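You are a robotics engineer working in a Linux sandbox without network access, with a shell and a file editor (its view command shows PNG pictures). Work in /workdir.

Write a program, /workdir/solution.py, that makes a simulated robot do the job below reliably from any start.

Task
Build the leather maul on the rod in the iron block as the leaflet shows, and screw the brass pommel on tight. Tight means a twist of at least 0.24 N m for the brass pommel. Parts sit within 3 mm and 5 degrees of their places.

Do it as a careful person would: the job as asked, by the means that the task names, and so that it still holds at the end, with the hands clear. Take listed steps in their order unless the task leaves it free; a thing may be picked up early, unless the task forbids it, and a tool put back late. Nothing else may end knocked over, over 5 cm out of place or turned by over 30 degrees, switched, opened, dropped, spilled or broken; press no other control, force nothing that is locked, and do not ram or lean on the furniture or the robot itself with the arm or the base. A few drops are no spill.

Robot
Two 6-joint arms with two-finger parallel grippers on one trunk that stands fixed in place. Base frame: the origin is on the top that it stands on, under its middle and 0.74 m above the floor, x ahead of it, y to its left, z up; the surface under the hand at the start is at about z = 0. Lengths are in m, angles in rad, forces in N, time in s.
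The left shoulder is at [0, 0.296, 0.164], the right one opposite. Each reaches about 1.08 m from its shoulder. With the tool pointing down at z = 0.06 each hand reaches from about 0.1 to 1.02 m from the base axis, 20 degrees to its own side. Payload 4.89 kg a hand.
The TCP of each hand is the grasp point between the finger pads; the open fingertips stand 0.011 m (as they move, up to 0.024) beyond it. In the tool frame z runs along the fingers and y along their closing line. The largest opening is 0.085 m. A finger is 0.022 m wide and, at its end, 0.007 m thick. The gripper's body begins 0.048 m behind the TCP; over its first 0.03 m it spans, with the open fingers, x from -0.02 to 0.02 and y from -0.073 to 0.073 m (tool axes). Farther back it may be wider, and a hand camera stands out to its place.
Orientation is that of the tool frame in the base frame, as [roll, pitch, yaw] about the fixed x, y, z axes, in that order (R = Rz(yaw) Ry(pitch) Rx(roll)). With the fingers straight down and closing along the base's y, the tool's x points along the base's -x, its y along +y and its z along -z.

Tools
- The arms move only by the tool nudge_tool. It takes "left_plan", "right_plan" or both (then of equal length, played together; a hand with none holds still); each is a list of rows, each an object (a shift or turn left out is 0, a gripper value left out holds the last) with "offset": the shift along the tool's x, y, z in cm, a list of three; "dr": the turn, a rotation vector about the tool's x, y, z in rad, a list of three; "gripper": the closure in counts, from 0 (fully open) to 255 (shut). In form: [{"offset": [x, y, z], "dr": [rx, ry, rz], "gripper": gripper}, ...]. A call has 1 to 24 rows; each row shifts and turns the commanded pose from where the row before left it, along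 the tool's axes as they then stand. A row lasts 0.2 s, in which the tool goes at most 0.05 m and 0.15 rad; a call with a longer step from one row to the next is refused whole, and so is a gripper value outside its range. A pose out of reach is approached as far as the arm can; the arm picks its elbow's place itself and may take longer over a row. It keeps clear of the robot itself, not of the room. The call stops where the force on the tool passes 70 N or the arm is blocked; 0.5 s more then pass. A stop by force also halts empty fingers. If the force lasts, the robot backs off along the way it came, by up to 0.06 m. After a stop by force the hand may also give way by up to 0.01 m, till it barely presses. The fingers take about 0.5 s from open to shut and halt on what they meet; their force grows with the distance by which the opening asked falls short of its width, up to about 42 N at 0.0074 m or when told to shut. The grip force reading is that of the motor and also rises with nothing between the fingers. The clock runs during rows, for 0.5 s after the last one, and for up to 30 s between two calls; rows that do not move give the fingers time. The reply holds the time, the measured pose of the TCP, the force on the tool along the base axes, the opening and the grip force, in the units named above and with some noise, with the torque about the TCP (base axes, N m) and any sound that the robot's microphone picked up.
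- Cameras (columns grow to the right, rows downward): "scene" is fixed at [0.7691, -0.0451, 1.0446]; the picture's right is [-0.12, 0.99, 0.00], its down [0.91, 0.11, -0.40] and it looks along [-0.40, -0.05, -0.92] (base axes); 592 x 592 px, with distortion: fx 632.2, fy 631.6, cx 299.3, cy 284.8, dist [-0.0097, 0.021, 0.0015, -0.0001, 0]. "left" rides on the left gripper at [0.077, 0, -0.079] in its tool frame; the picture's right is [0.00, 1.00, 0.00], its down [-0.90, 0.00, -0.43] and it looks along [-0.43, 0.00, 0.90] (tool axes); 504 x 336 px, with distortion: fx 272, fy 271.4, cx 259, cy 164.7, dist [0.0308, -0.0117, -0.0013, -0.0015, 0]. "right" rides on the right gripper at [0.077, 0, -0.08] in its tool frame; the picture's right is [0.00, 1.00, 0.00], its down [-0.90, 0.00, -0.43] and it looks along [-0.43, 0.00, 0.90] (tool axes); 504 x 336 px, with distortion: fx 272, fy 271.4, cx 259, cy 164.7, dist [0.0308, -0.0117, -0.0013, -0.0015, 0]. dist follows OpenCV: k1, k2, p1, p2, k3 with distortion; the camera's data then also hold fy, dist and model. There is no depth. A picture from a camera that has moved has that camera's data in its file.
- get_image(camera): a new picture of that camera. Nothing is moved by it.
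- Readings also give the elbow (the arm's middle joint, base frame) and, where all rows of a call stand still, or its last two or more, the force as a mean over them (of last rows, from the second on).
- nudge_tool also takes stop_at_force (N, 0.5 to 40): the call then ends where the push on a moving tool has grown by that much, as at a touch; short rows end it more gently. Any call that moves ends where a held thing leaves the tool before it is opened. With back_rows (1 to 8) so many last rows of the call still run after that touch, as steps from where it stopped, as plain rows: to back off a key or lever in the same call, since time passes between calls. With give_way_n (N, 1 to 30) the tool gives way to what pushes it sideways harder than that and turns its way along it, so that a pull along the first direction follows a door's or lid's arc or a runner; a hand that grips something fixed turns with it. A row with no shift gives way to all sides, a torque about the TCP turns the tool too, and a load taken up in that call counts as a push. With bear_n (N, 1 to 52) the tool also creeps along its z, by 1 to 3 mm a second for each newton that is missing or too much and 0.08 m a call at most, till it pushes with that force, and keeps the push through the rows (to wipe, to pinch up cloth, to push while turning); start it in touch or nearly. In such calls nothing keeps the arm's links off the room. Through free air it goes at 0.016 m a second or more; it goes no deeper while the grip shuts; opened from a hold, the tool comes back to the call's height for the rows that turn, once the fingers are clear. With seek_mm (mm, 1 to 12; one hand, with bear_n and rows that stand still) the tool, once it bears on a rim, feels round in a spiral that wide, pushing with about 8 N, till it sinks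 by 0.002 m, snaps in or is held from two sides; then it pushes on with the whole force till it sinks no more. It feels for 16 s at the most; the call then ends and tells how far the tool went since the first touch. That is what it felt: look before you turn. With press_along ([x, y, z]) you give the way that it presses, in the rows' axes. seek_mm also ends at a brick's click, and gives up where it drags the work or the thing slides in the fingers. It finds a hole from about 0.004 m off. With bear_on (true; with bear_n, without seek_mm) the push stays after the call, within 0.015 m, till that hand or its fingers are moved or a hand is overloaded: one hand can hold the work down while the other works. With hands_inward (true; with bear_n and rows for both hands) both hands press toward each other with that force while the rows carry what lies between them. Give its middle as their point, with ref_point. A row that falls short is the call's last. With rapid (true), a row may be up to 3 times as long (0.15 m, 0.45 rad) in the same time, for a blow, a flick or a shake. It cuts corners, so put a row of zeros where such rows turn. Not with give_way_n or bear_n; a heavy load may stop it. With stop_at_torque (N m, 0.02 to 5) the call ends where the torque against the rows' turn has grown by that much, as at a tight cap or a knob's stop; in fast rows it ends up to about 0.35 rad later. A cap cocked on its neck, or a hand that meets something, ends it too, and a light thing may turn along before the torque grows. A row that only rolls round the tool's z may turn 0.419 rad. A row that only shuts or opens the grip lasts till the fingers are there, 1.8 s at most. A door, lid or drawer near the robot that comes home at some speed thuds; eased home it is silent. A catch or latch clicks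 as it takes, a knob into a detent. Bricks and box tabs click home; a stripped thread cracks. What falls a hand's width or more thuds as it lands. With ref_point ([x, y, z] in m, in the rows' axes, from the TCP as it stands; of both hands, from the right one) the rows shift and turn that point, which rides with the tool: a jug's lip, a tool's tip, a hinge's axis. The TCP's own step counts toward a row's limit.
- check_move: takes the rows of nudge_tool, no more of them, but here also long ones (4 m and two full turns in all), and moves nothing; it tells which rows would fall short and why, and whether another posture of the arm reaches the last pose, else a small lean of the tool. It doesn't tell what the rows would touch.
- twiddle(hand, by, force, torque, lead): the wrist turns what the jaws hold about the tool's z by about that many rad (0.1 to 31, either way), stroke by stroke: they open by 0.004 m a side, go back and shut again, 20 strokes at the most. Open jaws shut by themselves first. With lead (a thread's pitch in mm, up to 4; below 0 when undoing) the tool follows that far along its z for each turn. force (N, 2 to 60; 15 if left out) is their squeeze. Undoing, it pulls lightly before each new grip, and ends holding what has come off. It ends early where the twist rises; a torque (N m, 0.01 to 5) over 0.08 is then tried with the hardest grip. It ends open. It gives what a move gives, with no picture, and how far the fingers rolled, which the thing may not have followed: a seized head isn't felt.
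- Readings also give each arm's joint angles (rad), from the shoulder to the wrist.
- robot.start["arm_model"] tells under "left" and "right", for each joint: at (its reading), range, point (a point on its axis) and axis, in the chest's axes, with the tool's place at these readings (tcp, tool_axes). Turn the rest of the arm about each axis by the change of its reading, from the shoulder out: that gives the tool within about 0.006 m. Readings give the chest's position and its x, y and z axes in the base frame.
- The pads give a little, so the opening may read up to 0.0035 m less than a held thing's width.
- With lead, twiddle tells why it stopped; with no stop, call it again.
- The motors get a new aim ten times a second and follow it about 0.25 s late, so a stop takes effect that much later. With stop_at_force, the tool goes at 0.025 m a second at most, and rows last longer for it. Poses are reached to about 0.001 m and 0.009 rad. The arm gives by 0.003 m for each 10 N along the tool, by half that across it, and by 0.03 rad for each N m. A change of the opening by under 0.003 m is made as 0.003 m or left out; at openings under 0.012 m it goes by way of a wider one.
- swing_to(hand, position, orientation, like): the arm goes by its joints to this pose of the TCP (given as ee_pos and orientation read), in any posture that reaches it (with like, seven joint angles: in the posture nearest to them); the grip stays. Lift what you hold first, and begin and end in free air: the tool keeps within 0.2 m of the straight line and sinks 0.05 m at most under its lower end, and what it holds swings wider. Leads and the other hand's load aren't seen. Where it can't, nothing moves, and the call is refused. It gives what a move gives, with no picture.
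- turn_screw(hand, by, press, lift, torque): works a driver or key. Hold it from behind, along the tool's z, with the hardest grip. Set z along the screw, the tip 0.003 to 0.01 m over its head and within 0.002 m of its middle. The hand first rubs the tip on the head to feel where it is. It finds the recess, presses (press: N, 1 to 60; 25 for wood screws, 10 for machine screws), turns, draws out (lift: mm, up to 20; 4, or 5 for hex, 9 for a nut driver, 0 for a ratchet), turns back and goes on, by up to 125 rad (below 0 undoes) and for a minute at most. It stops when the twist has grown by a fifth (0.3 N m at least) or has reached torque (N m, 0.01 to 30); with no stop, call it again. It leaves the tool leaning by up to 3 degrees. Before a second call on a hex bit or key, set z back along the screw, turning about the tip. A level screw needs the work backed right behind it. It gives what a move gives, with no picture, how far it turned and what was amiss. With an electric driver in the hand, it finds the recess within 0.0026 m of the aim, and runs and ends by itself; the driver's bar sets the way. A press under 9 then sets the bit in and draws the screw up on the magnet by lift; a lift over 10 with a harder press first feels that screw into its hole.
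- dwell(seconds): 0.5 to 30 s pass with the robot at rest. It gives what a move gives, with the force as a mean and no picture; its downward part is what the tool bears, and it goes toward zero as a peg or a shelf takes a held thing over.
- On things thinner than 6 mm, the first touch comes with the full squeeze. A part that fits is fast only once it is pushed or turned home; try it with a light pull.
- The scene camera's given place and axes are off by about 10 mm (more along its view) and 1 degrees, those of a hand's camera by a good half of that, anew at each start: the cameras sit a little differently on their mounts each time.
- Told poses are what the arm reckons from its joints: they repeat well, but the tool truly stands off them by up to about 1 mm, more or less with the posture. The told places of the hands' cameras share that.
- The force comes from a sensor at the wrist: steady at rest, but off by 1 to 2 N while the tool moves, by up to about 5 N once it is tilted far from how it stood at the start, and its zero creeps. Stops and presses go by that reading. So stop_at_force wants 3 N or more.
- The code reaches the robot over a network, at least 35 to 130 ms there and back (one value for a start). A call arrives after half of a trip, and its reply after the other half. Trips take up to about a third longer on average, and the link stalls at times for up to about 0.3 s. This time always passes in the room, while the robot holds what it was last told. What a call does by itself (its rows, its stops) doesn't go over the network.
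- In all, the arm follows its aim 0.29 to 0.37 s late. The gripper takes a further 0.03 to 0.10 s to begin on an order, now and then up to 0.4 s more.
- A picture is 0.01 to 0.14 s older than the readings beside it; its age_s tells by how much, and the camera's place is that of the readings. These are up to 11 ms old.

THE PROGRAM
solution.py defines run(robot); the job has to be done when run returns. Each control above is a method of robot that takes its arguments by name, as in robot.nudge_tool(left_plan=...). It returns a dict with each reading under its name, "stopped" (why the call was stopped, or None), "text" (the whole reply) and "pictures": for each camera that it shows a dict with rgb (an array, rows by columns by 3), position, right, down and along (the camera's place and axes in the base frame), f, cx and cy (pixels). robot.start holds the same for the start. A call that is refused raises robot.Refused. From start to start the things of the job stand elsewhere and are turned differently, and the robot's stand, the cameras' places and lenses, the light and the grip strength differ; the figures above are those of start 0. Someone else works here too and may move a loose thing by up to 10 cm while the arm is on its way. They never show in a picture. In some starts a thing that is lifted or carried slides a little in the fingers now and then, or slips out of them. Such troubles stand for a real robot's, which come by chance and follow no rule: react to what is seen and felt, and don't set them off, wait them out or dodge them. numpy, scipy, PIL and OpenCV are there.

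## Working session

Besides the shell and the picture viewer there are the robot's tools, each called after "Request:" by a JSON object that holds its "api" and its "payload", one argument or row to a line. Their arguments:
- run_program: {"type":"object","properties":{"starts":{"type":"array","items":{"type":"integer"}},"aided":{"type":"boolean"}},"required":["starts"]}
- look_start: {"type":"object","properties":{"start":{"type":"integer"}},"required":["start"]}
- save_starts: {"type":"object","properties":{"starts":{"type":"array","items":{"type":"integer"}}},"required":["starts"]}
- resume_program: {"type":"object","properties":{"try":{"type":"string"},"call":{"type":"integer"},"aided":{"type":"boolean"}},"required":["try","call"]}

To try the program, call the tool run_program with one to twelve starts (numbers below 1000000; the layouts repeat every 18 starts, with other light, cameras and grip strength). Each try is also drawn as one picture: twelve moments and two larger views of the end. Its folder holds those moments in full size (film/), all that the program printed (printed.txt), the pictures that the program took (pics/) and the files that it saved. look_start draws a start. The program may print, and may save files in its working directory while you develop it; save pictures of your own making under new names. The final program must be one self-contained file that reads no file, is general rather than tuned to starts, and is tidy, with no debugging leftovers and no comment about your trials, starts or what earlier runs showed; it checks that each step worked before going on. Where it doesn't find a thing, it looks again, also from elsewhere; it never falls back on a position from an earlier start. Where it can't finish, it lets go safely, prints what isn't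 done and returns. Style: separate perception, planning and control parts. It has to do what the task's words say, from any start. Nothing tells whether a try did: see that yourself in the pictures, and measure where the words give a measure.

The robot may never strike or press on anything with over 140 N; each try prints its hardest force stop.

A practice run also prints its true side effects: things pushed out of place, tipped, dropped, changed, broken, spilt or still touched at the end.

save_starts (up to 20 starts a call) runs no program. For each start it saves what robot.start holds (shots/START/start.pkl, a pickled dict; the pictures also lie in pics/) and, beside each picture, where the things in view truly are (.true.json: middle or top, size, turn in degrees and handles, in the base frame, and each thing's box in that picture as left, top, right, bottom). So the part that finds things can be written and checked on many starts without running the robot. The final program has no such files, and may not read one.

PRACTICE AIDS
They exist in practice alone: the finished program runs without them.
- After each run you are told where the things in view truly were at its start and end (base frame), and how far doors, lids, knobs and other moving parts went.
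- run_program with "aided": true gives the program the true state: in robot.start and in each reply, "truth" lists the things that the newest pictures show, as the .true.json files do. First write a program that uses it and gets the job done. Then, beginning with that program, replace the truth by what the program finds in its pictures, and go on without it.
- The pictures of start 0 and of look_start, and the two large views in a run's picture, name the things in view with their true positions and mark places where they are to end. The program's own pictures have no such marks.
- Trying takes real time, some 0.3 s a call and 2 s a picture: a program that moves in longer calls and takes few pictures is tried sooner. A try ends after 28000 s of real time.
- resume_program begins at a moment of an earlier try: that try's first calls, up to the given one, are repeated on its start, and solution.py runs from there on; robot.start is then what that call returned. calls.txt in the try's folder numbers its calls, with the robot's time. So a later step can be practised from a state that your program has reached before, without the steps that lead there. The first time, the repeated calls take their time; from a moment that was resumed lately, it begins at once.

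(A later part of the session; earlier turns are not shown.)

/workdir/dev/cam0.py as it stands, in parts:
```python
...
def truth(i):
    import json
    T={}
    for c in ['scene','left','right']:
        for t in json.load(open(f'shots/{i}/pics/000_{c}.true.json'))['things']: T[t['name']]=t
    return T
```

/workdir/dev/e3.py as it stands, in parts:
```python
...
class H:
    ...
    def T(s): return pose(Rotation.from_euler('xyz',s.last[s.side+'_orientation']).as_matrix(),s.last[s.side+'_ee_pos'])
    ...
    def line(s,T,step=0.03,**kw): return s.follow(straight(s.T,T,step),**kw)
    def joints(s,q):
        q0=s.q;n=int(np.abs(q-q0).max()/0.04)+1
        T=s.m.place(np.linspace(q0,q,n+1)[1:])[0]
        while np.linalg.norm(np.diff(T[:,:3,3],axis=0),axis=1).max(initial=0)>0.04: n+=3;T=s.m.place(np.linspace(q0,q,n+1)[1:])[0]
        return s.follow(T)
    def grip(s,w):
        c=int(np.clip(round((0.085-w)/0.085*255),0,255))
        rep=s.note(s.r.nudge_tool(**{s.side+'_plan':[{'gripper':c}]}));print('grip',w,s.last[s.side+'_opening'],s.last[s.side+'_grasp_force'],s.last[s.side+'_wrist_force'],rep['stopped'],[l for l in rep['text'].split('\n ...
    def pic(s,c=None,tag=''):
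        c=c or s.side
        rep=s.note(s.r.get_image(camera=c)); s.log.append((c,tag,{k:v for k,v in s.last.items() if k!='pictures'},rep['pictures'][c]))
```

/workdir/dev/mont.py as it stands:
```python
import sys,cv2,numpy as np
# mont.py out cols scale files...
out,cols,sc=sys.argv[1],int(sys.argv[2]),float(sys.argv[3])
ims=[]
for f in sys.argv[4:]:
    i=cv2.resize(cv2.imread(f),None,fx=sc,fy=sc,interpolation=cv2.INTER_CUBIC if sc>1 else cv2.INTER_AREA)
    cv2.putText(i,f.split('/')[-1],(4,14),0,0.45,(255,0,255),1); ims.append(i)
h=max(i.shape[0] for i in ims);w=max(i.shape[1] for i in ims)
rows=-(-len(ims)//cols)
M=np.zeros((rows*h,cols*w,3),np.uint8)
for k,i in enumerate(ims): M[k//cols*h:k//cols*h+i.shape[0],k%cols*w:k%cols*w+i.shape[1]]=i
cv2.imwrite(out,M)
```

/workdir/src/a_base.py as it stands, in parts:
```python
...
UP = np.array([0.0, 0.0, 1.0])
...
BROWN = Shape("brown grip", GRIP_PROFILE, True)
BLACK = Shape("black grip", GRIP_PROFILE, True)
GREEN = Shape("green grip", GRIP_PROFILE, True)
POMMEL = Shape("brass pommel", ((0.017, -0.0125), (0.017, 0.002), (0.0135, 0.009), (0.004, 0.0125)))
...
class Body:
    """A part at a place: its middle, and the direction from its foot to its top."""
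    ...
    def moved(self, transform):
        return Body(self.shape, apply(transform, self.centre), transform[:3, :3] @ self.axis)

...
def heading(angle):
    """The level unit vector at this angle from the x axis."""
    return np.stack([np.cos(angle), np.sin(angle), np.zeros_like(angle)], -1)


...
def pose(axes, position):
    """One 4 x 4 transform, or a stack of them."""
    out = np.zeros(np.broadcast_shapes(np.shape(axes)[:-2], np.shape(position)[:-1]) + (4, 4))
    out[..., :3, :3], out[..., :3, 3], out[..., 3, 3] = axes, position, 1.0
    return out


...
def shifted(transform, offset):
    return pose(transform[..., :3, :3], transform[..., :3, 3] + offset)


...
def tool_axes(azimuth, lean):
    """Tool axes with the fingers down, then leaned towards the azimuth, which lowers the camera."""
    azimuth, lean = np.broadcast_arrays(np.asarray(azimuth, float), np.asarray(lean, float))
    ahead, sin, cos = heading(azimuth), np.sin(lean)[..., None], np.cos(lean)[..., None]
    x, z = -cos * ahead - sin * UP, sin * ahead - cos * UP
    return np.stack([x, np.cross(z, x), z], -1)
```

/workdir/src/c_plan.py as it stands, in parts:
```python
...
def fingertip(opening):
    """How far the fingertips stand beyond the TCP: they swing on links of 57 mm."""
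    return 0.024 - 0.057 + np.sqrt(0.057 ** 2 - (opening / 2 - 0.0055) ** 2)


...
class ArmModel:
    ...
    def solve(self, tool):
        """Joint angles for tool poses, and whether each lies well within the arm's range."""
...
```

```bash
cd /workdir; cat $(ls -d runs/* | tail -1)/printed.txt | cut -c1-260
```

```text
 t 5.9 p [ 0.1393 -0.2831  0.6392] err [0.  0.  0.3] [-0. -0.  7.] F [0.5, 0.0, -0.3] M [0.01, 0.07, -0.02] w 0.0851  {}
zero t 6.8 p [0.56   0.0222 0.3543] err [0.  0.1 0. ] [0. 0. 0.] F [0.1, 0.2, -0.1] M [-0.04, 0.02, -0.01] w 0.0851  {}
zero t 7.6 p [0.56   0.0222 0.3543] err [0.  0.1 0. ] [0. 0. 0.] F [0.1, 0.3, -0.1] M [-0.05, 0.02, 0.0] w 0.0851  {}
zero t 8.5 p [0.56   0.0222 0.3543] err [0.  0.1 0. ] [0. 0. 0.] F [0.0, 0.1, -0.1] M [-0.02, 0.0, -0.01] w 0.0851  {}
y+.3 t 9.3 p [0.56   0.0222 0.3543] err [0.  0.1 0. ] [0. 0. 0.] F [0.1, 0.1, 0.2] M [-0.01, 0.02, -0.01] w 0.0851  {}
y+.3 t 10.2 p [0.56   0.0222 0.3543] err [0.  0.1 0. ] [0. 0. 0.] F [0.1, 0.1, -0.1] M [-0.02, 0.03, 0.0] w 0.0851  {}
y+.3 t 11.1 p [0.5598 0.0231 0.3541] err [-0.2  1.  -0.2] [0. 0. 0.] F [0.4, 0.1, 0.0] M [-0.02, 0.05, 0.01] w 0.0851  {}
y+.3 t 11.9 p [0.5599 0.0231 0.3543] err [-0.1  1.   0. ] [0. 0. 0.] F [0.2, 0.2, -0.1] M [-0.03, 0.04, 0.0] w 0.0851  {}
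 t 12.8 p [0.5603 0.0221 0.3543] err [0.3 0.  0. ] [0. 0. 0.] F [0.0, 0.4, 0.2] M [-0.08, -0.02, -0.03] w 0.0851  {}
 t 13.6 p [0.5603 0.0222 0.3542] err [ 0.3  0.1 -0.1] [0. 0. 0.] F [0.0, 0.5, 0.1] M [-0.1, -0.03, -0.02] w 0.0851  {}
 t 14.5 p [0.5603 0.0222 0.3542] err [ 0.3  0.1 -0.1] [0. 0. 0.] F [0.2, 0.7, 0.0] M [-0.1, 0.0, -0.02] w 0.0851  {}
 t 15.4 p [0.5593 0.0219 0.3544] err [-0.7 -0.2  0.1] [0. 0. 0.] F [0.0, 0.5, 0.1] M [-0.09, -0.01, -0.01] w 0.0851  {}
grip 0.077 0.0771 0.1 [0.2, 0.3, 0.1] None []
 t 22.7 p [ 0.4811 -0.2913  0.3606] err [-0.2  0.5  0.6] [-4.  2.  3.] F [-1.0, 1.0, -0.8] M [-0.17, -0.15, 0.02] w 0.0771  {}
 t 25.0 p [ 0.4816 -0.2919  0.1438] err [ 0.3 -0.1 -0.2] [-1. -5. -5.] F [-0.5, 1.2, -0.3] M [-0.15, -0.09, -0.02] w 0.0771  {}
 t 26.9 p [ 0.4815 -0.2919  0.0636] err [ 0.2 -0.1 -0.4] [ 1. -4.  3.] F [-0.7, 1.0, -0.6] M [-0.16, -0.09, 0.01] w 0.0771  {}
grip 0 0.055 30.8 [-0.9, 1.6, -0.2] None ['the left wrist leant on something, up to 6 N']
 t 31.2 p [ 0.4805 -0.2917  0.3256] err [-0.8  0.1  0.6] [-2. -2. -1.] F [-0.8, 1.5, -2.2] M [-0.2, -0.14, -0.02] w 0.055  {}
 t 33.0 p [ 0.4082 -0.1334  0.3247] err [-0.4 -0.2  0.3] [-2.  4. -2.] F [0.7, 0.4, -0.4] M [0.06, 0.07, -0.13] w 0.0547  {}
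 t 35.1 p [ 0.4096 -0.1335  0.2946] err [ 1.  -0.3  0.2] [ 3. -4.  5.] F [0.6, 0.0, -0.1] M [0.09, 0.11, -0.06] w 0.0547  {}
 t 37.1 p [ 0.4082 -0.1329  0.2845] err [-0.4  0.3  0.1] [-0.  5. -2.] F [1.1, 0.3, -0.2] M [0.06, 0.14, -0.11] w 0.0547  {}
 t 38.8 p [ 0.4083 -0.1334  0.2794] err [-0.3 -0.2  0. ] [ 3. -3. -1.] F [0.7, 0.1, -0.4] M [0.02, 0.13, -0.09] w 0.0547  {}
 t 40.6 p [ 0.4086 -0.1337  0.2692] err [ 0.  -0.5 -0.2] [ 3. -3. -1.] F [0.5, -0.1, -0.5] M [0.07, 0.1, -0.1] w 0.0547  {}
 t 42.7 p [ 0.409  -0.1335  0.2543] err [ 0.4 -0.3 -0.1] [-8.  2. -0.] F [0.3, 0.2, -0.3] M [0.03, 0.11, -0.09] w 0.0547  {}
 t 44.9 p [ 0.4088 -0.1334  0.2349] err [ 0.2 -0.2  0.5] [ 2. -2. -2.] F [0.5, 0.2, -0.4] M [0.01, 0.12, -0.14] w 0.0547  {}
0.001 0  t 46.5 p [ 0.4098 -0.133   0.2344] err [0.2 0.2 0. ] [ 2. -2. -2.] F [0.7, 0.3, 0.0] M [0.01, 0.17, -0.12] w 0.0547  {}
0.002 0  t 47.9 p [ 0.4099 -0.1332  0.234 ] err [-0.7  0.  -0.4] [-2.  7.  7.] F [0.6, 0.0, -0.2] M [0.08, 0.14, -0.12] w 0.0547  {}
0.003 0  t 49.4 p [ 0.4122 -0.1334  0.2346] err [ 0.6 -0.2  0.2] [ 1.  2. -3.] F [-0.1, 0.6, -0.2] M [-0.05, 0.17, -0.1] w 0.0547  {}
0 0  t 50.8 p [ 0.4086 -0.1326  0.2343] err [ 0.   0.6 -0.1] [ 3. -6. -1.] F [0.7, 0.0, 0.0] M [0.07, 0.14, -0.13] w 0.0547  {}
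-0.001 0  t 52.3 p [ 0.4075 -0.1336  0.2342] err [-0.1 -0.4 -0.2] [-1.  1. -1.] F [1.0, 0.1, -0.2] M [0.01, 0.09, -0.13] w 0.0547  {}
-0.002 0  t 53.7 p [ 0.4065 -0.1333  0.2344] err [-0.1 -0.1  0. ] [-1.  1. -1.] F [1.2, 0.1, -0.5] M [0.02, 0.13, -0.14] w 0.0547  {}
-0.003 0  t 55.2 p [ 0.4058 -0.1338  0.2341] err [ 0.2 -0.6 -0.3] [-1.  1.  6.] F [1.5, 0.1, 0.0] M [0.05, 0.16, -0.14] w 0.0547  {}
0 0  t 56.7 p [ 0.4082 -0.1329  0.2348] err [-0.4  0.3  0.4] [-1.  1. -1.] F [0.7, -0.3, -0.9] M [0.02, 0.08, -0.11] w 0.0547  {}
0 0.001  t 58.1 p [ 0.4081 -0.132   0.2344] err [-0.5  0.2  0. ] [-1.  1. -1.] F [0.7, -0.1, -0.1] M [0.04, 0.11, -0.11] w 0.0547  {}
0 0.002  t 59.6 p [ 0.4091 -0.1317  0.2338] err [ 0.5 -0.5 -0.6] [-1.  1. -1.] F [0.3, 0.2, -0.4] M [-0.01, 0.09, -0.09] w 0.0547  {}
0 0.003  t 61.0 p [ 0.4084 -0.1302  0.2343] err [-0.2  0.  -0.1] [-4. -3. -2.] F [0.1, -1.6, -0.9] M [-0.16, 0.13, -0.07] w 0.0547  {}
0 0  t 62.5 p [ 0.4086 -0.133   0.235 ] err [0.  0.2 0.6] [ 4. -0.  7.] F [0.8, -0.2, -0.7] M [0.06, 0.14, -0.1] w 0.0547  {}
0 -0.001  t 64.0 p [ 0.4088 -0.134   0.2342] err [ 0.2  0.2 -0.2] [ 4. -0. -1.] F [0.2, -0.1, -0.6] M [0.03, 0.07, -0.06] w 0.0547  {}
0 -0.002  t 65.4 p [ 0.4083 -0.1351  0.2349] err [-0.3  0.1  0.5] [-3. -1. -3.] F [0.7, 0.8, -0.5] M [0.05, 0.15, -0.13] w 0.0547  {}
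0 -0.003  t 66.9 p [ 0.4087 -0.1361  0.234 ] err [ 0.1  0.1 -0.4] [-2. -1. -2.] F [0.6, 0.8, -0.3] M [0.06, 0.12, -0.11] w 0.0547  {}
0 0  t 68.3 p [ 0.4088 -0.1341  0.2346] err [ 0.2 -0.9  0.2] [-3. -1. -3.] F [0.2, 0.0, -0.3] M [0.07, 0.08, -0.1] w 0.0547  {}
 t 74.8 p [ 0.4076 -0.1338  0.1047] err [-1.  -0.6 -0.7] [-6.  1.  5.] F [0.7, -3.8, 1.3] M [-0.12, 0.08, -0.1] w 0.0547  {}
 t 76.6 p [ 0.4076 -0.1339  0.0973] err [-1.  -0.7  9.9] [-2.  2.  3.] F [0.3, -0.3, -0.4] M [0.05, 0.13, -0.14] w 0.0547 stopped in row 6 (left hand): the force on the tool changed by as much as was asked; the commanded pose now lies on the row's line, as far
bottom z [ 0.41   -0.1378  0.0429]
grip 0.075 0.0752 0.1 [0.6, 0.2, 1.3] None []
 t 78.8 p [ 0.3761 -0.0942  0.1277] err [0.  0.1 0.3] [-1. -1.  1.] F [0.7, 0.2, 1.2] M [0.08, 0.13, -0.07] w 0.0752  {}
{'name': 'maul head', 'centre': [0.411, -0.137, 0.075], 'size': [0.056, 0.055, 0.07], 'yaw': -77.0, 'tilt': 0, 'foot_top_z': [0.04, 0.11]} {'name': 'maul rod', 'centre': [0.411, -0.137, 0.125], 'size': [0.05, 0.05, 0.213], 'yaw': 131.0, 'tilt': 0, 'foot_top_z'
 t 81.2 p [ 0.376  -0.095   0.3603] err [-0.1 -0.8  0.3] [ 3.  3. -1.] F [0.9, 0.5, 0.9] M [-0.01, 0.1, -0.13] w 0.0752  {}
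grip 0.064 0.0643 0.1 [0.7, 0.3, 0.8] None []
 t 87.8 p [0.3567 0.0162 0.3599] err [-0.3 -0.4 -0.1] [ 2.  6. -6.] F [-0.5, 0.9, -0.6] M [-0.13, -0.1, 0.02] w 0.0643  {}
 t 90.2 p [0.3567 0.0165 0.1145] err [-0.3 -0.1 -0.3] [ 1. -4.  0.] F [-0.5, 1.1, 0.0] M [-0.15, -0.08, 0.02] w 0.0643  {}
 t 92.2 p [0.3572 0.0165 0.0344] err [ 0.2 -0.1 -0.4] [-1.  5.  1.] F [-0.1, 1.1, -0.2] M [-0.15, -0.05, -0.03] w 0.0643  {}
grip 0 0.0403 30.8 [-0.1, 0.7, -0.4] None []
 t 95.9 p [0.3565 0.0161 0.2958] err [-0.5 -0.5  0. ] [ 0. -1. -0.] F [-0.7, 1.0, -2.2] M [-0.21, -0.12, 0.01] w 0.0403  {}
 t 97.8 p [ 0.4074 -0.1332  0.2954] err [-0.  -0.4 -0.2] [-1. -2.  4.] F [0.9, 0.7, 0.3] M [0.04, 0.16, -0.13] w 0.0403  {}
 t 99.7 p [ 0.4078 -0.1324  0.2653] err [ 0.4  0.4 -0.3] [-1. -0.  3.] F [0.7, 0.0, -0.4] M [0.06, 0.09, -0.06] w 0.0403  {}
 t 101.7 p [ 0.4077 -0.1328  0.2561] err [ 0.3 -0.   0.5] [ 9.  4. -5.] F [1.1, 0.1, 0.4] M [0.1, 0.16, -0.13] w 0.0403  {}
 t 103.3 p [ 0.4068 -0.1331  0.2503] err [-0.6 -0.3 -0.3] [-3. -2.  4.] F [1.0, 0.6, -0.3] M [0.03, 0.12, -0.12] w 0.0403  {}
 t 105.2 p [ 0.4075 -0.1332  0.2405] err [ 0.1 -0.4 -0.1] [-2. -0. -5.] F [0.2, -0.2, 0.3] M [0.14, 0.16, -0.07] w 0.0403  {}
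 t 107.3 p [ 0.4074 -0.1321  0.2259] err [-0.   0.7  0.3] [-2. -0.  4.] F [-0.2, -0.4, -0.2] M [0.03, 0.05, -0.06] w 0.0403  {}
 t 109.7 p [ 0.4075 -0.1328  0.2055] err [ 0.1 -0.  -0.1] [ 6.  4. -4.] F [-0.1, 0.0, 0.1] M [0.06, 0.1, -0.07] w 0.0403  {}
0.001 0  t 111.2 p [ 0.4082 -0.1326  0.2061] err [-0.2  0.2  0.5] [-3.  1.  3.] F [-0.6, -0.2, 0.0] M [0.08, 0.06, -0.02] w 0.0403  {}
0.002 0  t 112.7 p [ 0.4093 -0.1328  0.2057] err [-0.1 -0.   0.1] [-3.  1.  3.] F [0.0, 0.0, 0.0] M [0.09, 0.14, -0.09] w 0.0403  {}
0.003 0  t 114.2 p [ 0.4111 -0.1326  0.2052] err [ 0.7  0.2 -0.4] [ 0. -6. -6.] F [0.2, 0.3, -0.4] M [0.0, 0.11, -0.1] w 0.0403  {}
0 0  t 115.6 p [ 0.4068 -0.1333  0.2058] err [-0.6 -0.5  0.2] [4. 3. 2.] F [0.5, -0.2, -0.1] M [0.08, 0.15, -0.12] w 0.0403  {}
-0.001 0  t 117.1 p [ 0.4065 -0.1323  0.2055] err [ 0.1  0.5 -0.1] [-3.  1.  1.] F [0.6, -0.5, -0.1] M [0.05, 0.11, -0.1] w 0.0403  {}
-0.002 0  t 118.5 p [ 0.4061 -0.1329  0.2055] err [ 0.7 -0.1 -0.1] [-3.  1.  1.] F [0.9, 0.3, -0.4] M [0.03, 0.1, -0.11] w 0.0403  {}
-0.003 0  t 120.0 p [ 0.404  -0.1331  0.206 ] err [-0.4 -0.3  0.4] [ 8. -5.  3.] F [1.2, 0.6, -0.5] M [-0.02, 0.05, -0.12] w 0.0403  {}
0 0  t 121.5 p [ 0.4072 -0.1328  0.2054] err [-0.2 -0.  -0.2] [-3.  1. -7.] F [0.2, 0.2, -0.7] M [0.03, 0.1, -0.12] w 0.0403  {}
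0 0.001  t 122.9 p [ 0.4078 -0.1317  0.2053] err [ 0.4  0.1 -0.3] [-3.  1.  1.] F [0.1, -0.4, -0.1] M [0.02, 0.09, -0.07] w 0.0403  {}
0 0.002  t 124.4 p [ 0.4075 -0.1312  0.2059] err [ 0.1 -0.4  0.3] [5. 5. 2.] F [0.2, -0.9, -0.6] M [0.09, 0.08, -0.05] w 0.0403  {}
0 0.003  t 125.8 p [ 0.4071 -0.1298  0.2056] err [-0.3 -0.  -0. ] [ 1. -5.  2.] F [0.8, -0.6, -0.2] M [0.08, 0.13, -0.12] w 0.0403  {}
0 0  t 127.3 p [ 0.4077 -0.132   0.2057] err [0.3 0.8 0.1] [-4.  2.  1.] F [0.1, -0.2, -0.6] M [0.03, 0.08, -0.08] w 0.0403  {}
0 -0.001  t 128.7 p [ 0.4069 -0.1337  0.2056] err [-0.5  0.1 -0. ] [-3.  3.  1.] F [0.2, 0.7, -0.3] M [0.06, 0.09, -0.07] w 0.0403  {}
0 -0.002  t 130.2 p [ 0.4075 -0.1349  0.2055] err [ 0.1 -0.1 -0.1] [ 1. -4. -6.] F [0.5, 0.8, 0.2] M [0.06, 0.14, -0.11] w 0.0403  {}
0 -0.003  t 131.7 p [ 0.4078 -0.1357  0.2058] err [0.4 0.1 0.2] [ 3. -4.  2.] F [0.5, 1.0, 0.1] M [0.07, 0.14, -0.12] w 0.0403  {}
0 0  t 133.1 p [ 0.4068 -0.1332  0.2052] err [-0.6 -0.4 -0.4] [-0.  5. -1.] F [0.1, 0.5, 0.0] M [0.05, 0.1, -0.12] w 0.0403  {}
 t 136.7 p [ 0.408  -0.1325  0.1467] err [0.6 0.3 0.1] [ 3. -1.  0.] F [-0.2, -0.3, -0.2] M [0.07, 0.14, -0.06] w 0.0403  {}
 t 139.2 p [ 0.4067 -0.133   0.1354] err [-0.7 -0.2  6.8] [ 0. -0.  0.] F [0.5, 0.3, 1.5] M [0.01, 0.12, -0.09] w 0.0403 stopped in row 9 (left hand): the force on the tool changed by as much as was asked; the commanded pose now lies on the row's line, as far 
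bottom z [ 0.4103 -0.1372  0.1098]
grip 0.062 0.0621 0.1 [0.9, 0.2, 1.4] None []
 t 141.4 p [ 0.3746 -0.0946  0.1649] err [-0.1  0.1 -0.4] [-2. -1. -0.] F [0.9, -0.2, 0.7] M [0.06, 0.1, -0.1] w 0.0621  {}
{'name': 'brass collar', 'centre': [0.411, -0.137, 0.117], 'size': [0.042, 0.042, 0.014], 'yaw': -64.0, 'tilt': 0, 'foot_top_z': [0.11, 0.124]} {'name': 'maul rod', 'centre': [0.411, -0.137, 0.125], 'size': [0.05, 0.05, 0.213], 'yaw': 131.0, 'tilt': 0, 'foot_t
 t 143.6 p [ 0.3757 -0.0947  0.3604] err [ 1.1 -0.1  0.4] [ 1.  2. -1.] F [0.6, 0.7, 1.2] M [-0.01, 0.09, -0.1] w 0.0621  {}
```

```bash
cd /workdir; P=runs/004_start10/pics; ls $P/*left.png | tr '\n' ' '; python3 dev/mont.py tmp/a.png 3 1.25 $(ls $P/*left.png | tail -n +2)
```

```text
runs/004_start10/pics/000_left.png runs/004_start10/pics/022_left.png runs/004_start10/pics/026_left.png runs/004_start10/pics/031_left.png runs/004_start10/pics/039_left.png runs/004_start10/pics/065_left.png runs/004_start10/pics/067_left.png runs/004_start10/pics/075_left.png runs/004_start10/pics/079_left.png runs/004_start10/pics/084_left.png runs/004_start10/pics/092_left.png runs/004_start10/pics/117_left.png runs/004_start10/pics/119_left.png 
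```

View /workdir/tmp/a.png

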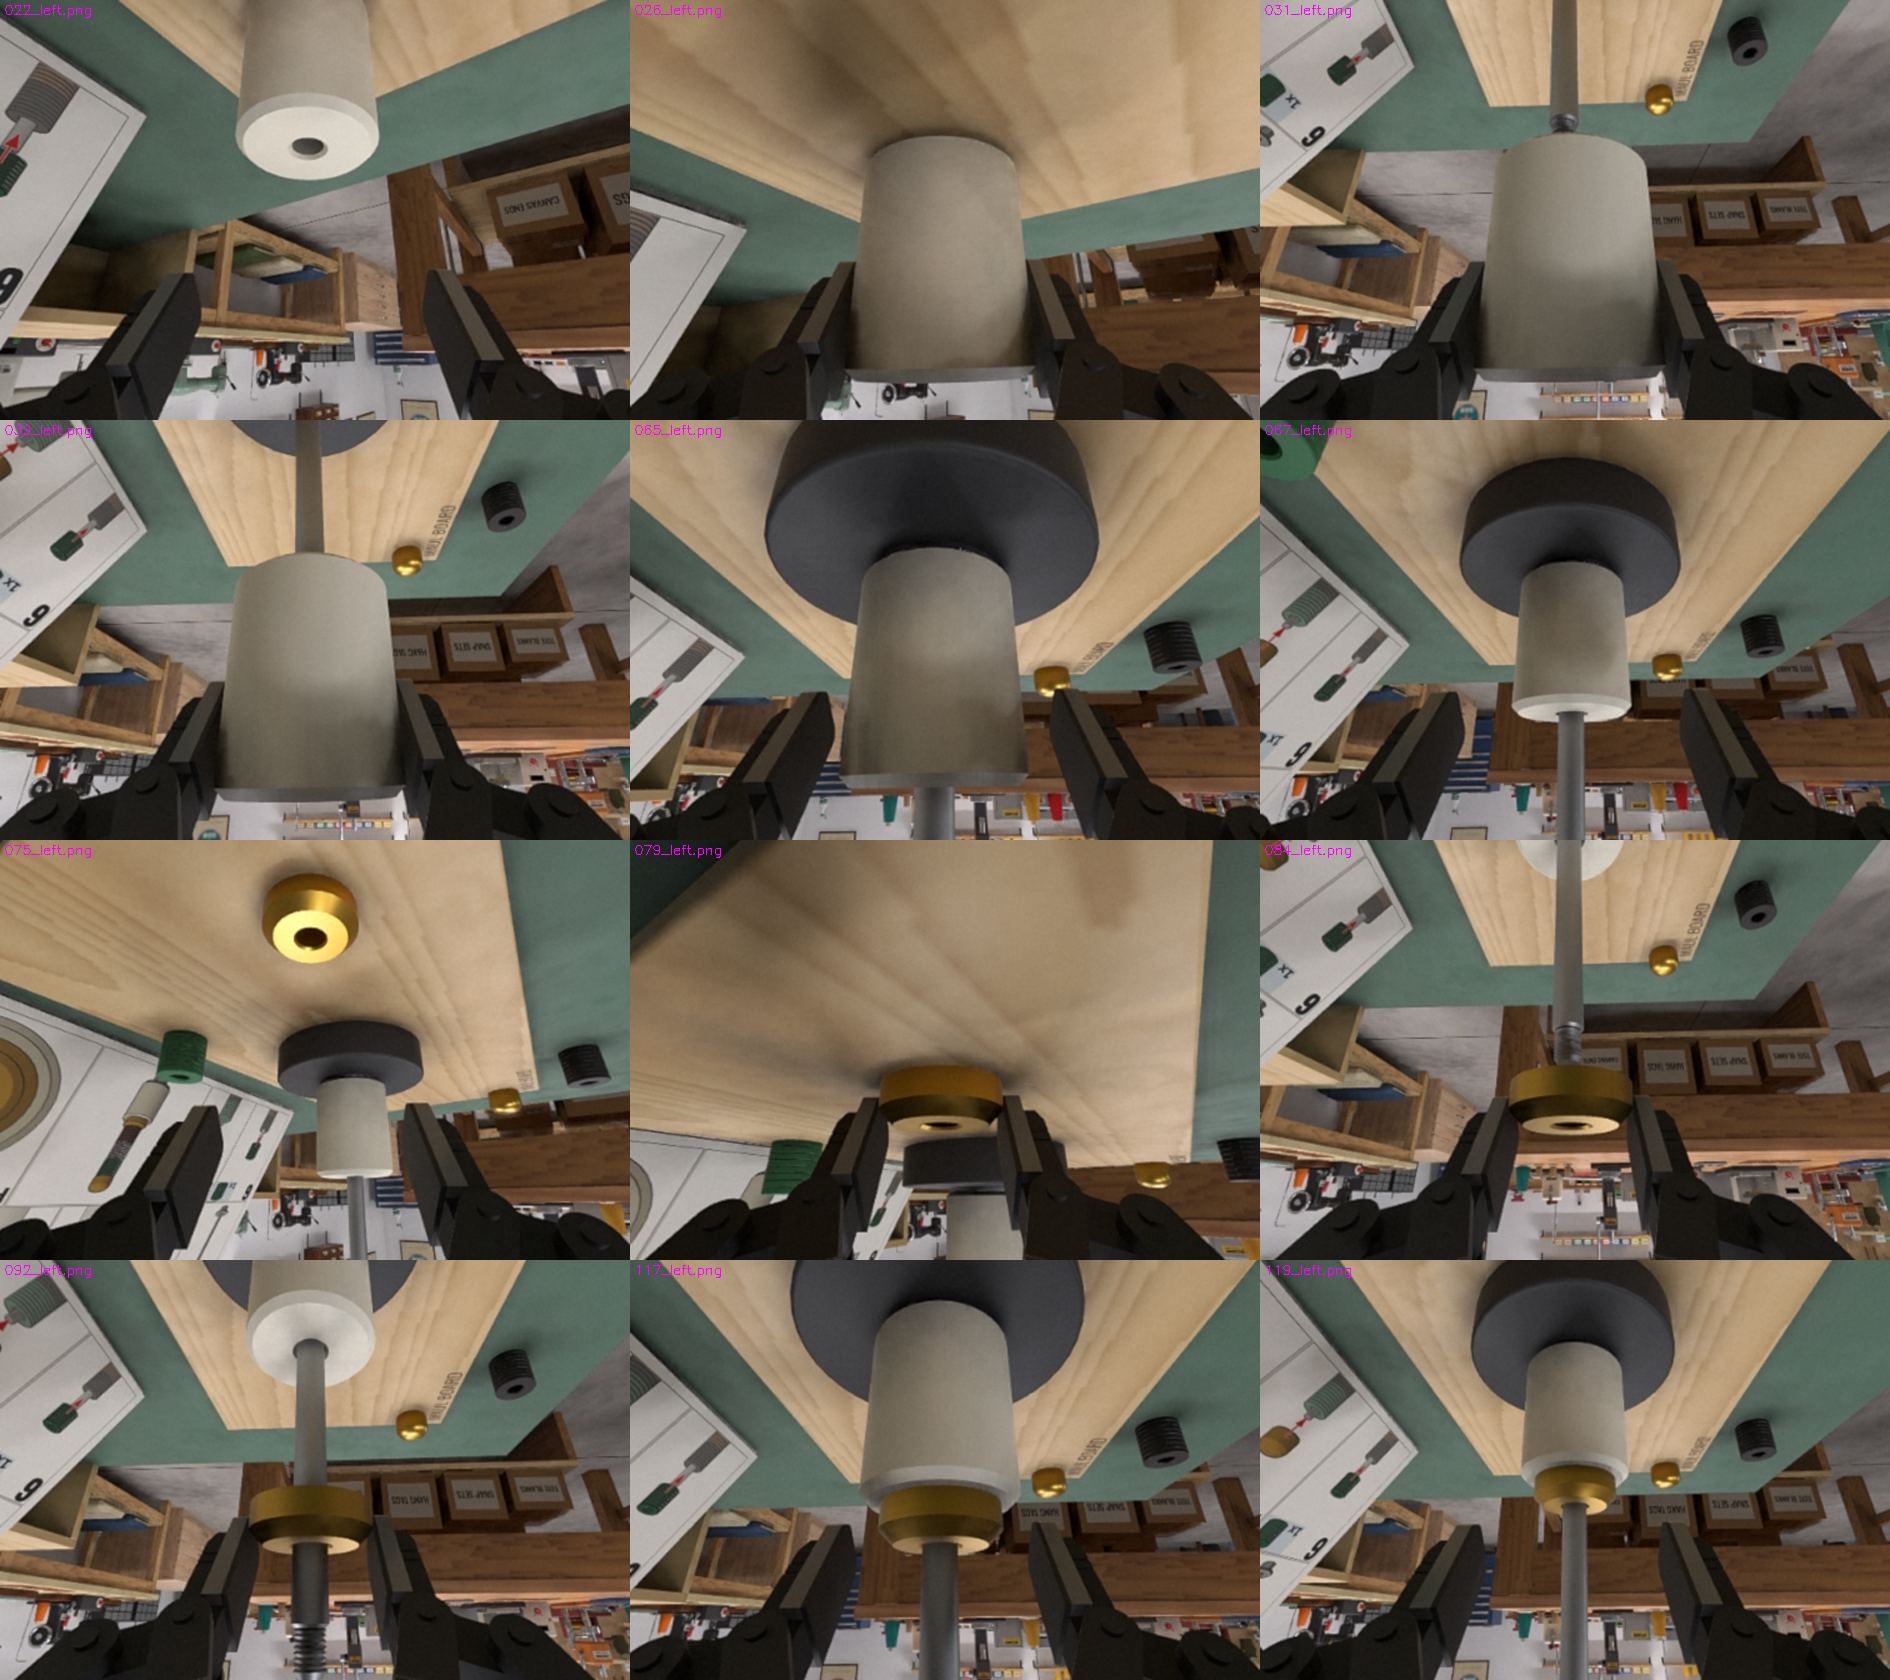

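```bash
cd /workdir; tail -3 runs/004_start10/calls.txt; cat > dev/e3b.py <<'EOF'
def run(robot):
    import pickle
    h=H(robot,'left')
    rod=np.array([0.411,-0.137,0])
    th=np.radians(40);A=tool_axes(np.radians(-50),th)
    top=0.124
    for n,sh,az,gh,c,offs in [('brown leather grip',BROWN,-50,0.005,[0.267,0.096,0.016],[(.002,0),(.003,0),(.004,0),(.005,0),(0,.003),(0,.004),(0,-.003),(0,-.004),(-.003,0),(-.004,0)]),('black leather grip',BLACK,-10,0.005,[0.631,-0.128,0.016],[]),('green leather grip',GREEN,-100,0.005,[0.279,-0.129,0.025],[])]:
        c=np.array(c);w=2*sh.radius;B=tool_axes(np.radians(az),th)
        G=pose(B,c+UP*gh-B[:,2]*(fingertip(w)-0.013))
        h.grip(w+0.022)
        h.joints(h.m.solve(shifted(G,UP*(0.36-G[2,3])))[0])
        h.line(shifted(G,UP*0.08));h.pic(tag='pre')
        h.line(G,0.015);h.grip(0);h.pic(tag='held')
        inhand=Body(sh,c,UP).moved(np.linalg.inv(h.T))
        h.line(shifted(G,UP*(0.27-c[2]+sh.height/2)))
        at=lambda z,dx=0,dy=0:pose(A,np.array([rod[0]+dx,rod[1]+dy,z+sh.height/2])-A@inhand.centre)
        h.line(at(0.27));h.line(at(0.245),0.01,still=3);h.pic(tag='above')
        for dx,dy in offs:
            print('OFF',dx,dy);h.line(at(0.237,dx,dy),0.01,still=3);h.line(at(0.215,dx,dy),0.002,still=3,stop_at_force=4);h.line(at(0.24,dx,dy),0.005);h.pic(tag='probe')
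        h.line(at(0.237),0.01,still=3)
        h.line(at(top-0.008),0.004,still=3,stop_at_force=5)
        print('bottom z',inhand.moved(h.T).at(-sh.height/2))
        h.grip(w+0.02)
        h.line(shifted(h.T,-0.05*heading(np.radians(-50))+0.03*UP));h.pic(tag='back');print(h.truth.get(n))
        h.line(shifted(h.T,UP*(0.36-h.T[2,3])))
        top+=sh.height
    c=np.array([0.626,-0.235,0.022]);B=tool_axes(np.radians(-50),0);w=.034
    G=pose(B,c+UP*(-0.0125+0.004+fingertip(w)))
    print(h.m.solve(G))
    h.grip(0.055);h.joints(h.m.solve(shifted(G,UP*0.25+[-.03,.04,0]))[0]);h.line(shifted(G,UP*0.08));h.pic(tag='pre');h.line(G,0.015);h.grip(0);h.pic(tag='held')
    inhand=Body(POMMEL,c,UP).moved(np.linalg.inv(h.T));sh=POMMEL;A=B
    h.line(shifted(G,UP*0.08));h.line(shifted(G,UP*0.25+[-.03,.04,0]))
    at=lambda z,dx=0,dy=0:pose(A,np.array([rod[0]+dx,rod[1]+dy,z+sh.height/2])-A@inhand.centre)
    h.line(at(0.265));h.pic(tag='above');h.line(at(0.24),0.01,still=3);h.pic(tag='above')
    h.line(at(0.215),0.002,still=3,stop_at_force=4);print('bottom z',inhand.moved(h.T).at(-sh.height/2));h.pic(tag='on');print(h.truth.get('brass pommel'))
    pickle.dump(h.log,open('log.pkl','wb'))
EOF
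cat src/a_base.py src/c_plan.py dev/e3.py dev/e3b.py > solution.py
```

```text
99 141.5 s get_image
100 141.5 s get_image
101 143.6 s nudge_tool
```

Request:
{"api": "resume_program", "payload": {
  "try": "004_start10",
  "call": 101,
  "aided": true
}}

```text
start 10: the program ran to its end; ended at 320 s after 109 calls; force stops 0; side effects: maul pommel is still touched; picture: runs/005_start10/film.png
truly, at the start (base frame, m): maul head middle [0.482, -0.296, 0.044], turned -111.0 degrees; brass collar middle [0.358, 0.011, 0.016], turned -94.0 degrees; brown leather grip middle [0.267, 0.096, 0.016], turned 61.0 degrees; black leather grip middle [0.631, -0.128, 0.016], turned -26.0 degrees; green leather grip middle [0.279, -0.129, 0.025], turned 62.0 degrees; brass pommel middle [0.625, -0.235, 0.022], turned 159.0 degrees; maul leaflet middle [0.186, -0.265, 0.133], turned 125.0 degrees; maul rod middle [0.411, -0.137, 0.125], turned 131.0 degrees; iron block middle [0.411, -0.137, 0.023], turned 131.0 degrees; maul board middle [0.418, -0.131, 0.005], turned 131.0 degrees
truly, at the end (base frame, m): maul head middle [0.411, -0.137, 0.075], turned -77.0 degrees; brass collar middle [0.411, -0.137, 0.117], turned -65.0 degrees; brown leather grip middle [0.267, 0.096, 0.016], turned 61.0 degrees; black leather grip middle [0.702, -0.189, 0.016], turned -26.0 degrees; green leather grip middle [0.411, -0.137, 0.14], turned 163.0 degrees; brass pommel middle [0.411, -0.137, 0.238], turned 159.0 degrees; maul rod middle [0.411, -0.137, 0.125], turned 131.0 degrees; iron block middle [0.411, -0.137, 0.023], turned 131.0 degrees; maul board middle [0.418, -0.131, 0.005], turned 131.0 degrees; maul leaflet middle [0.186, -0.265, 0.133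], turned 125.0 degrees
0.032  {}
 t 283.9 p [ 0.4071 -0.1324  0.2995] err [ 0.7 -0.1  0.2] [-3.  6. -0.] F [0.8, 0.1, 0.7] M [0.03, 0.08, -0.11] w 0.032  {}
 t 285.8 p [ 0.4059 -0.1328  0.2736] err [-0.5 -0.5 -0.7] [ 1. -1. -1.] F [0.5, 0.4, 0.9] M [0.01, 0.05, -0.09] w 0.032  {}
 t 287.3 p [ 0.4069 -0.1321  0.2662] err [ 0.5  0.2 -0.1] [ 1. -1. -1.] F [0.8, 0.2, 0.7] M [0.04, 0.1, -0.09] w 0.032  {}
 t 291.6 p [ 0.4066 -0.1322  0.2097] err [0.2 0.1 0.4] [ 1. -1. -1.] F [-0.3, 0.3, 1.2] M [0.04, 0.12, -0.08] w 0.032  {}
bottom z [ 0.4113 -0.1369  0.1804]
grip 0.05 0.0499 0.1 [0.8, -0.1, 1.0] None []
 t 293.7 p [ 0.375  -0.094   0.2396] err [ 0.5 -0.1 -0.1] [-1. -1.  0.] F [0.9, -0.3, 0.9] M [0.08, 0.08, -0.09] w 0.0499  {}
{'name': 'green leather grip', 'centre': [0.411, -0.137, 0.14], 'size': [0.032, 0.03, 0.032], 'yaw': 163.0, 'tilt': 0, 'foot_top_z': [0.124, 0.156]}
 t 295.4 p [ 0.3753 -0.0939  0.3594] err [ 0.3  0.1 -0.6] [ 2.  2. -0.] F [0.9, -0.2, 0.5] M [0.06, 0.07, -0.08] w 0.0499  {}
(array([ 0.7027,  1.0723,  0.727 ,  1.7992,  1.5708, -0.1699]), np.True_)
grip 0.055 0.0547 0.0 [1.1, -0.4, 0.7] None []
 t 305.0 p [ 0.5956 -0.1947  0.2866] err [-0.4  0.3  0.3] [ 5. -3.  3.] F [0.3, -0.1, -0.1] M [0.02, 0.05, 0.01] w 0.0547  {}
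 t 306.8 p [ 0.6257 -0.2354  0.1163] err [-0.3 -0.4 -0. ] [-3.  7.  3.] F [0.4, 0.3, -0.2] M [-0.06, 0.06, -0.01] w 0.0547  {}
 t 308.8 p [ 0.6265 -0.2349  0.036 ] err [ 0.5  0.1 -0.3] [-1. -3. -5.] F [0.3, -0.1, 0.4] M [0.0, 0.04, 0.0] w 0.0547  {}
grip 0 0.0339 30.7 [0.7, 0.2, -0.2] None []
 t 311.4 p [ 0.626  -0.235   0.1159] err [ 0.   0.  -0.4] [ 5. -0.  3.] F [0.4, -0.3, -2.2] M [0.04, 0.07, -0.01] w 0.0339  {}
 t 313.3 p [ 0.5958 -0.1947  0.2871] err [-0.2  0.3  0.8] [ 1. -4. -5.] F [0.5, 0.2, -1.7] M [-0.03, 0.07, -0.02] w 0.0339  {}
 t 315.3 p [ 0.411  -0.1377  0.2911] err [-0.1 -0.6 -0.6] [-3.  2.  3.] F [0.5, -0.2, -1.6] M [0.03, 0.07, -0.01] w 0.0339  {}
 t 317.2 p [ 0.4108 -0.1375  0.2668] err [-0.3 -0.4  0.1] [-3.  2.  3.] F [0.5, 0.2, -1.5] M [-0.03, 0.08, 0.02] w 0.0339  {}
 t 319.7 p [ 0.4105 -0.1381  0.2532] err [-0.6 -1.  11.5] [-0. -5. -5.] F [0.5, 0.1, -2.7] M [-0.13, 0.13, -0.01] w 0.0339 stopped in row 9 (left hand): the force on the tool changed by as much as was asked; the commanded pose now lies on the row's line, as far along as the tool got {}
bottom z [ 0.4105 -0.1379  0.2265]
{'name': 'brass pommel', 'centre': [0.411, -0.137, 0.238], 'size': [0.034, 0.034, 0.025], 'yaw': 159.0, 'tilt': 0, 'foot_top_z': [0.226, 0.251]}
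```

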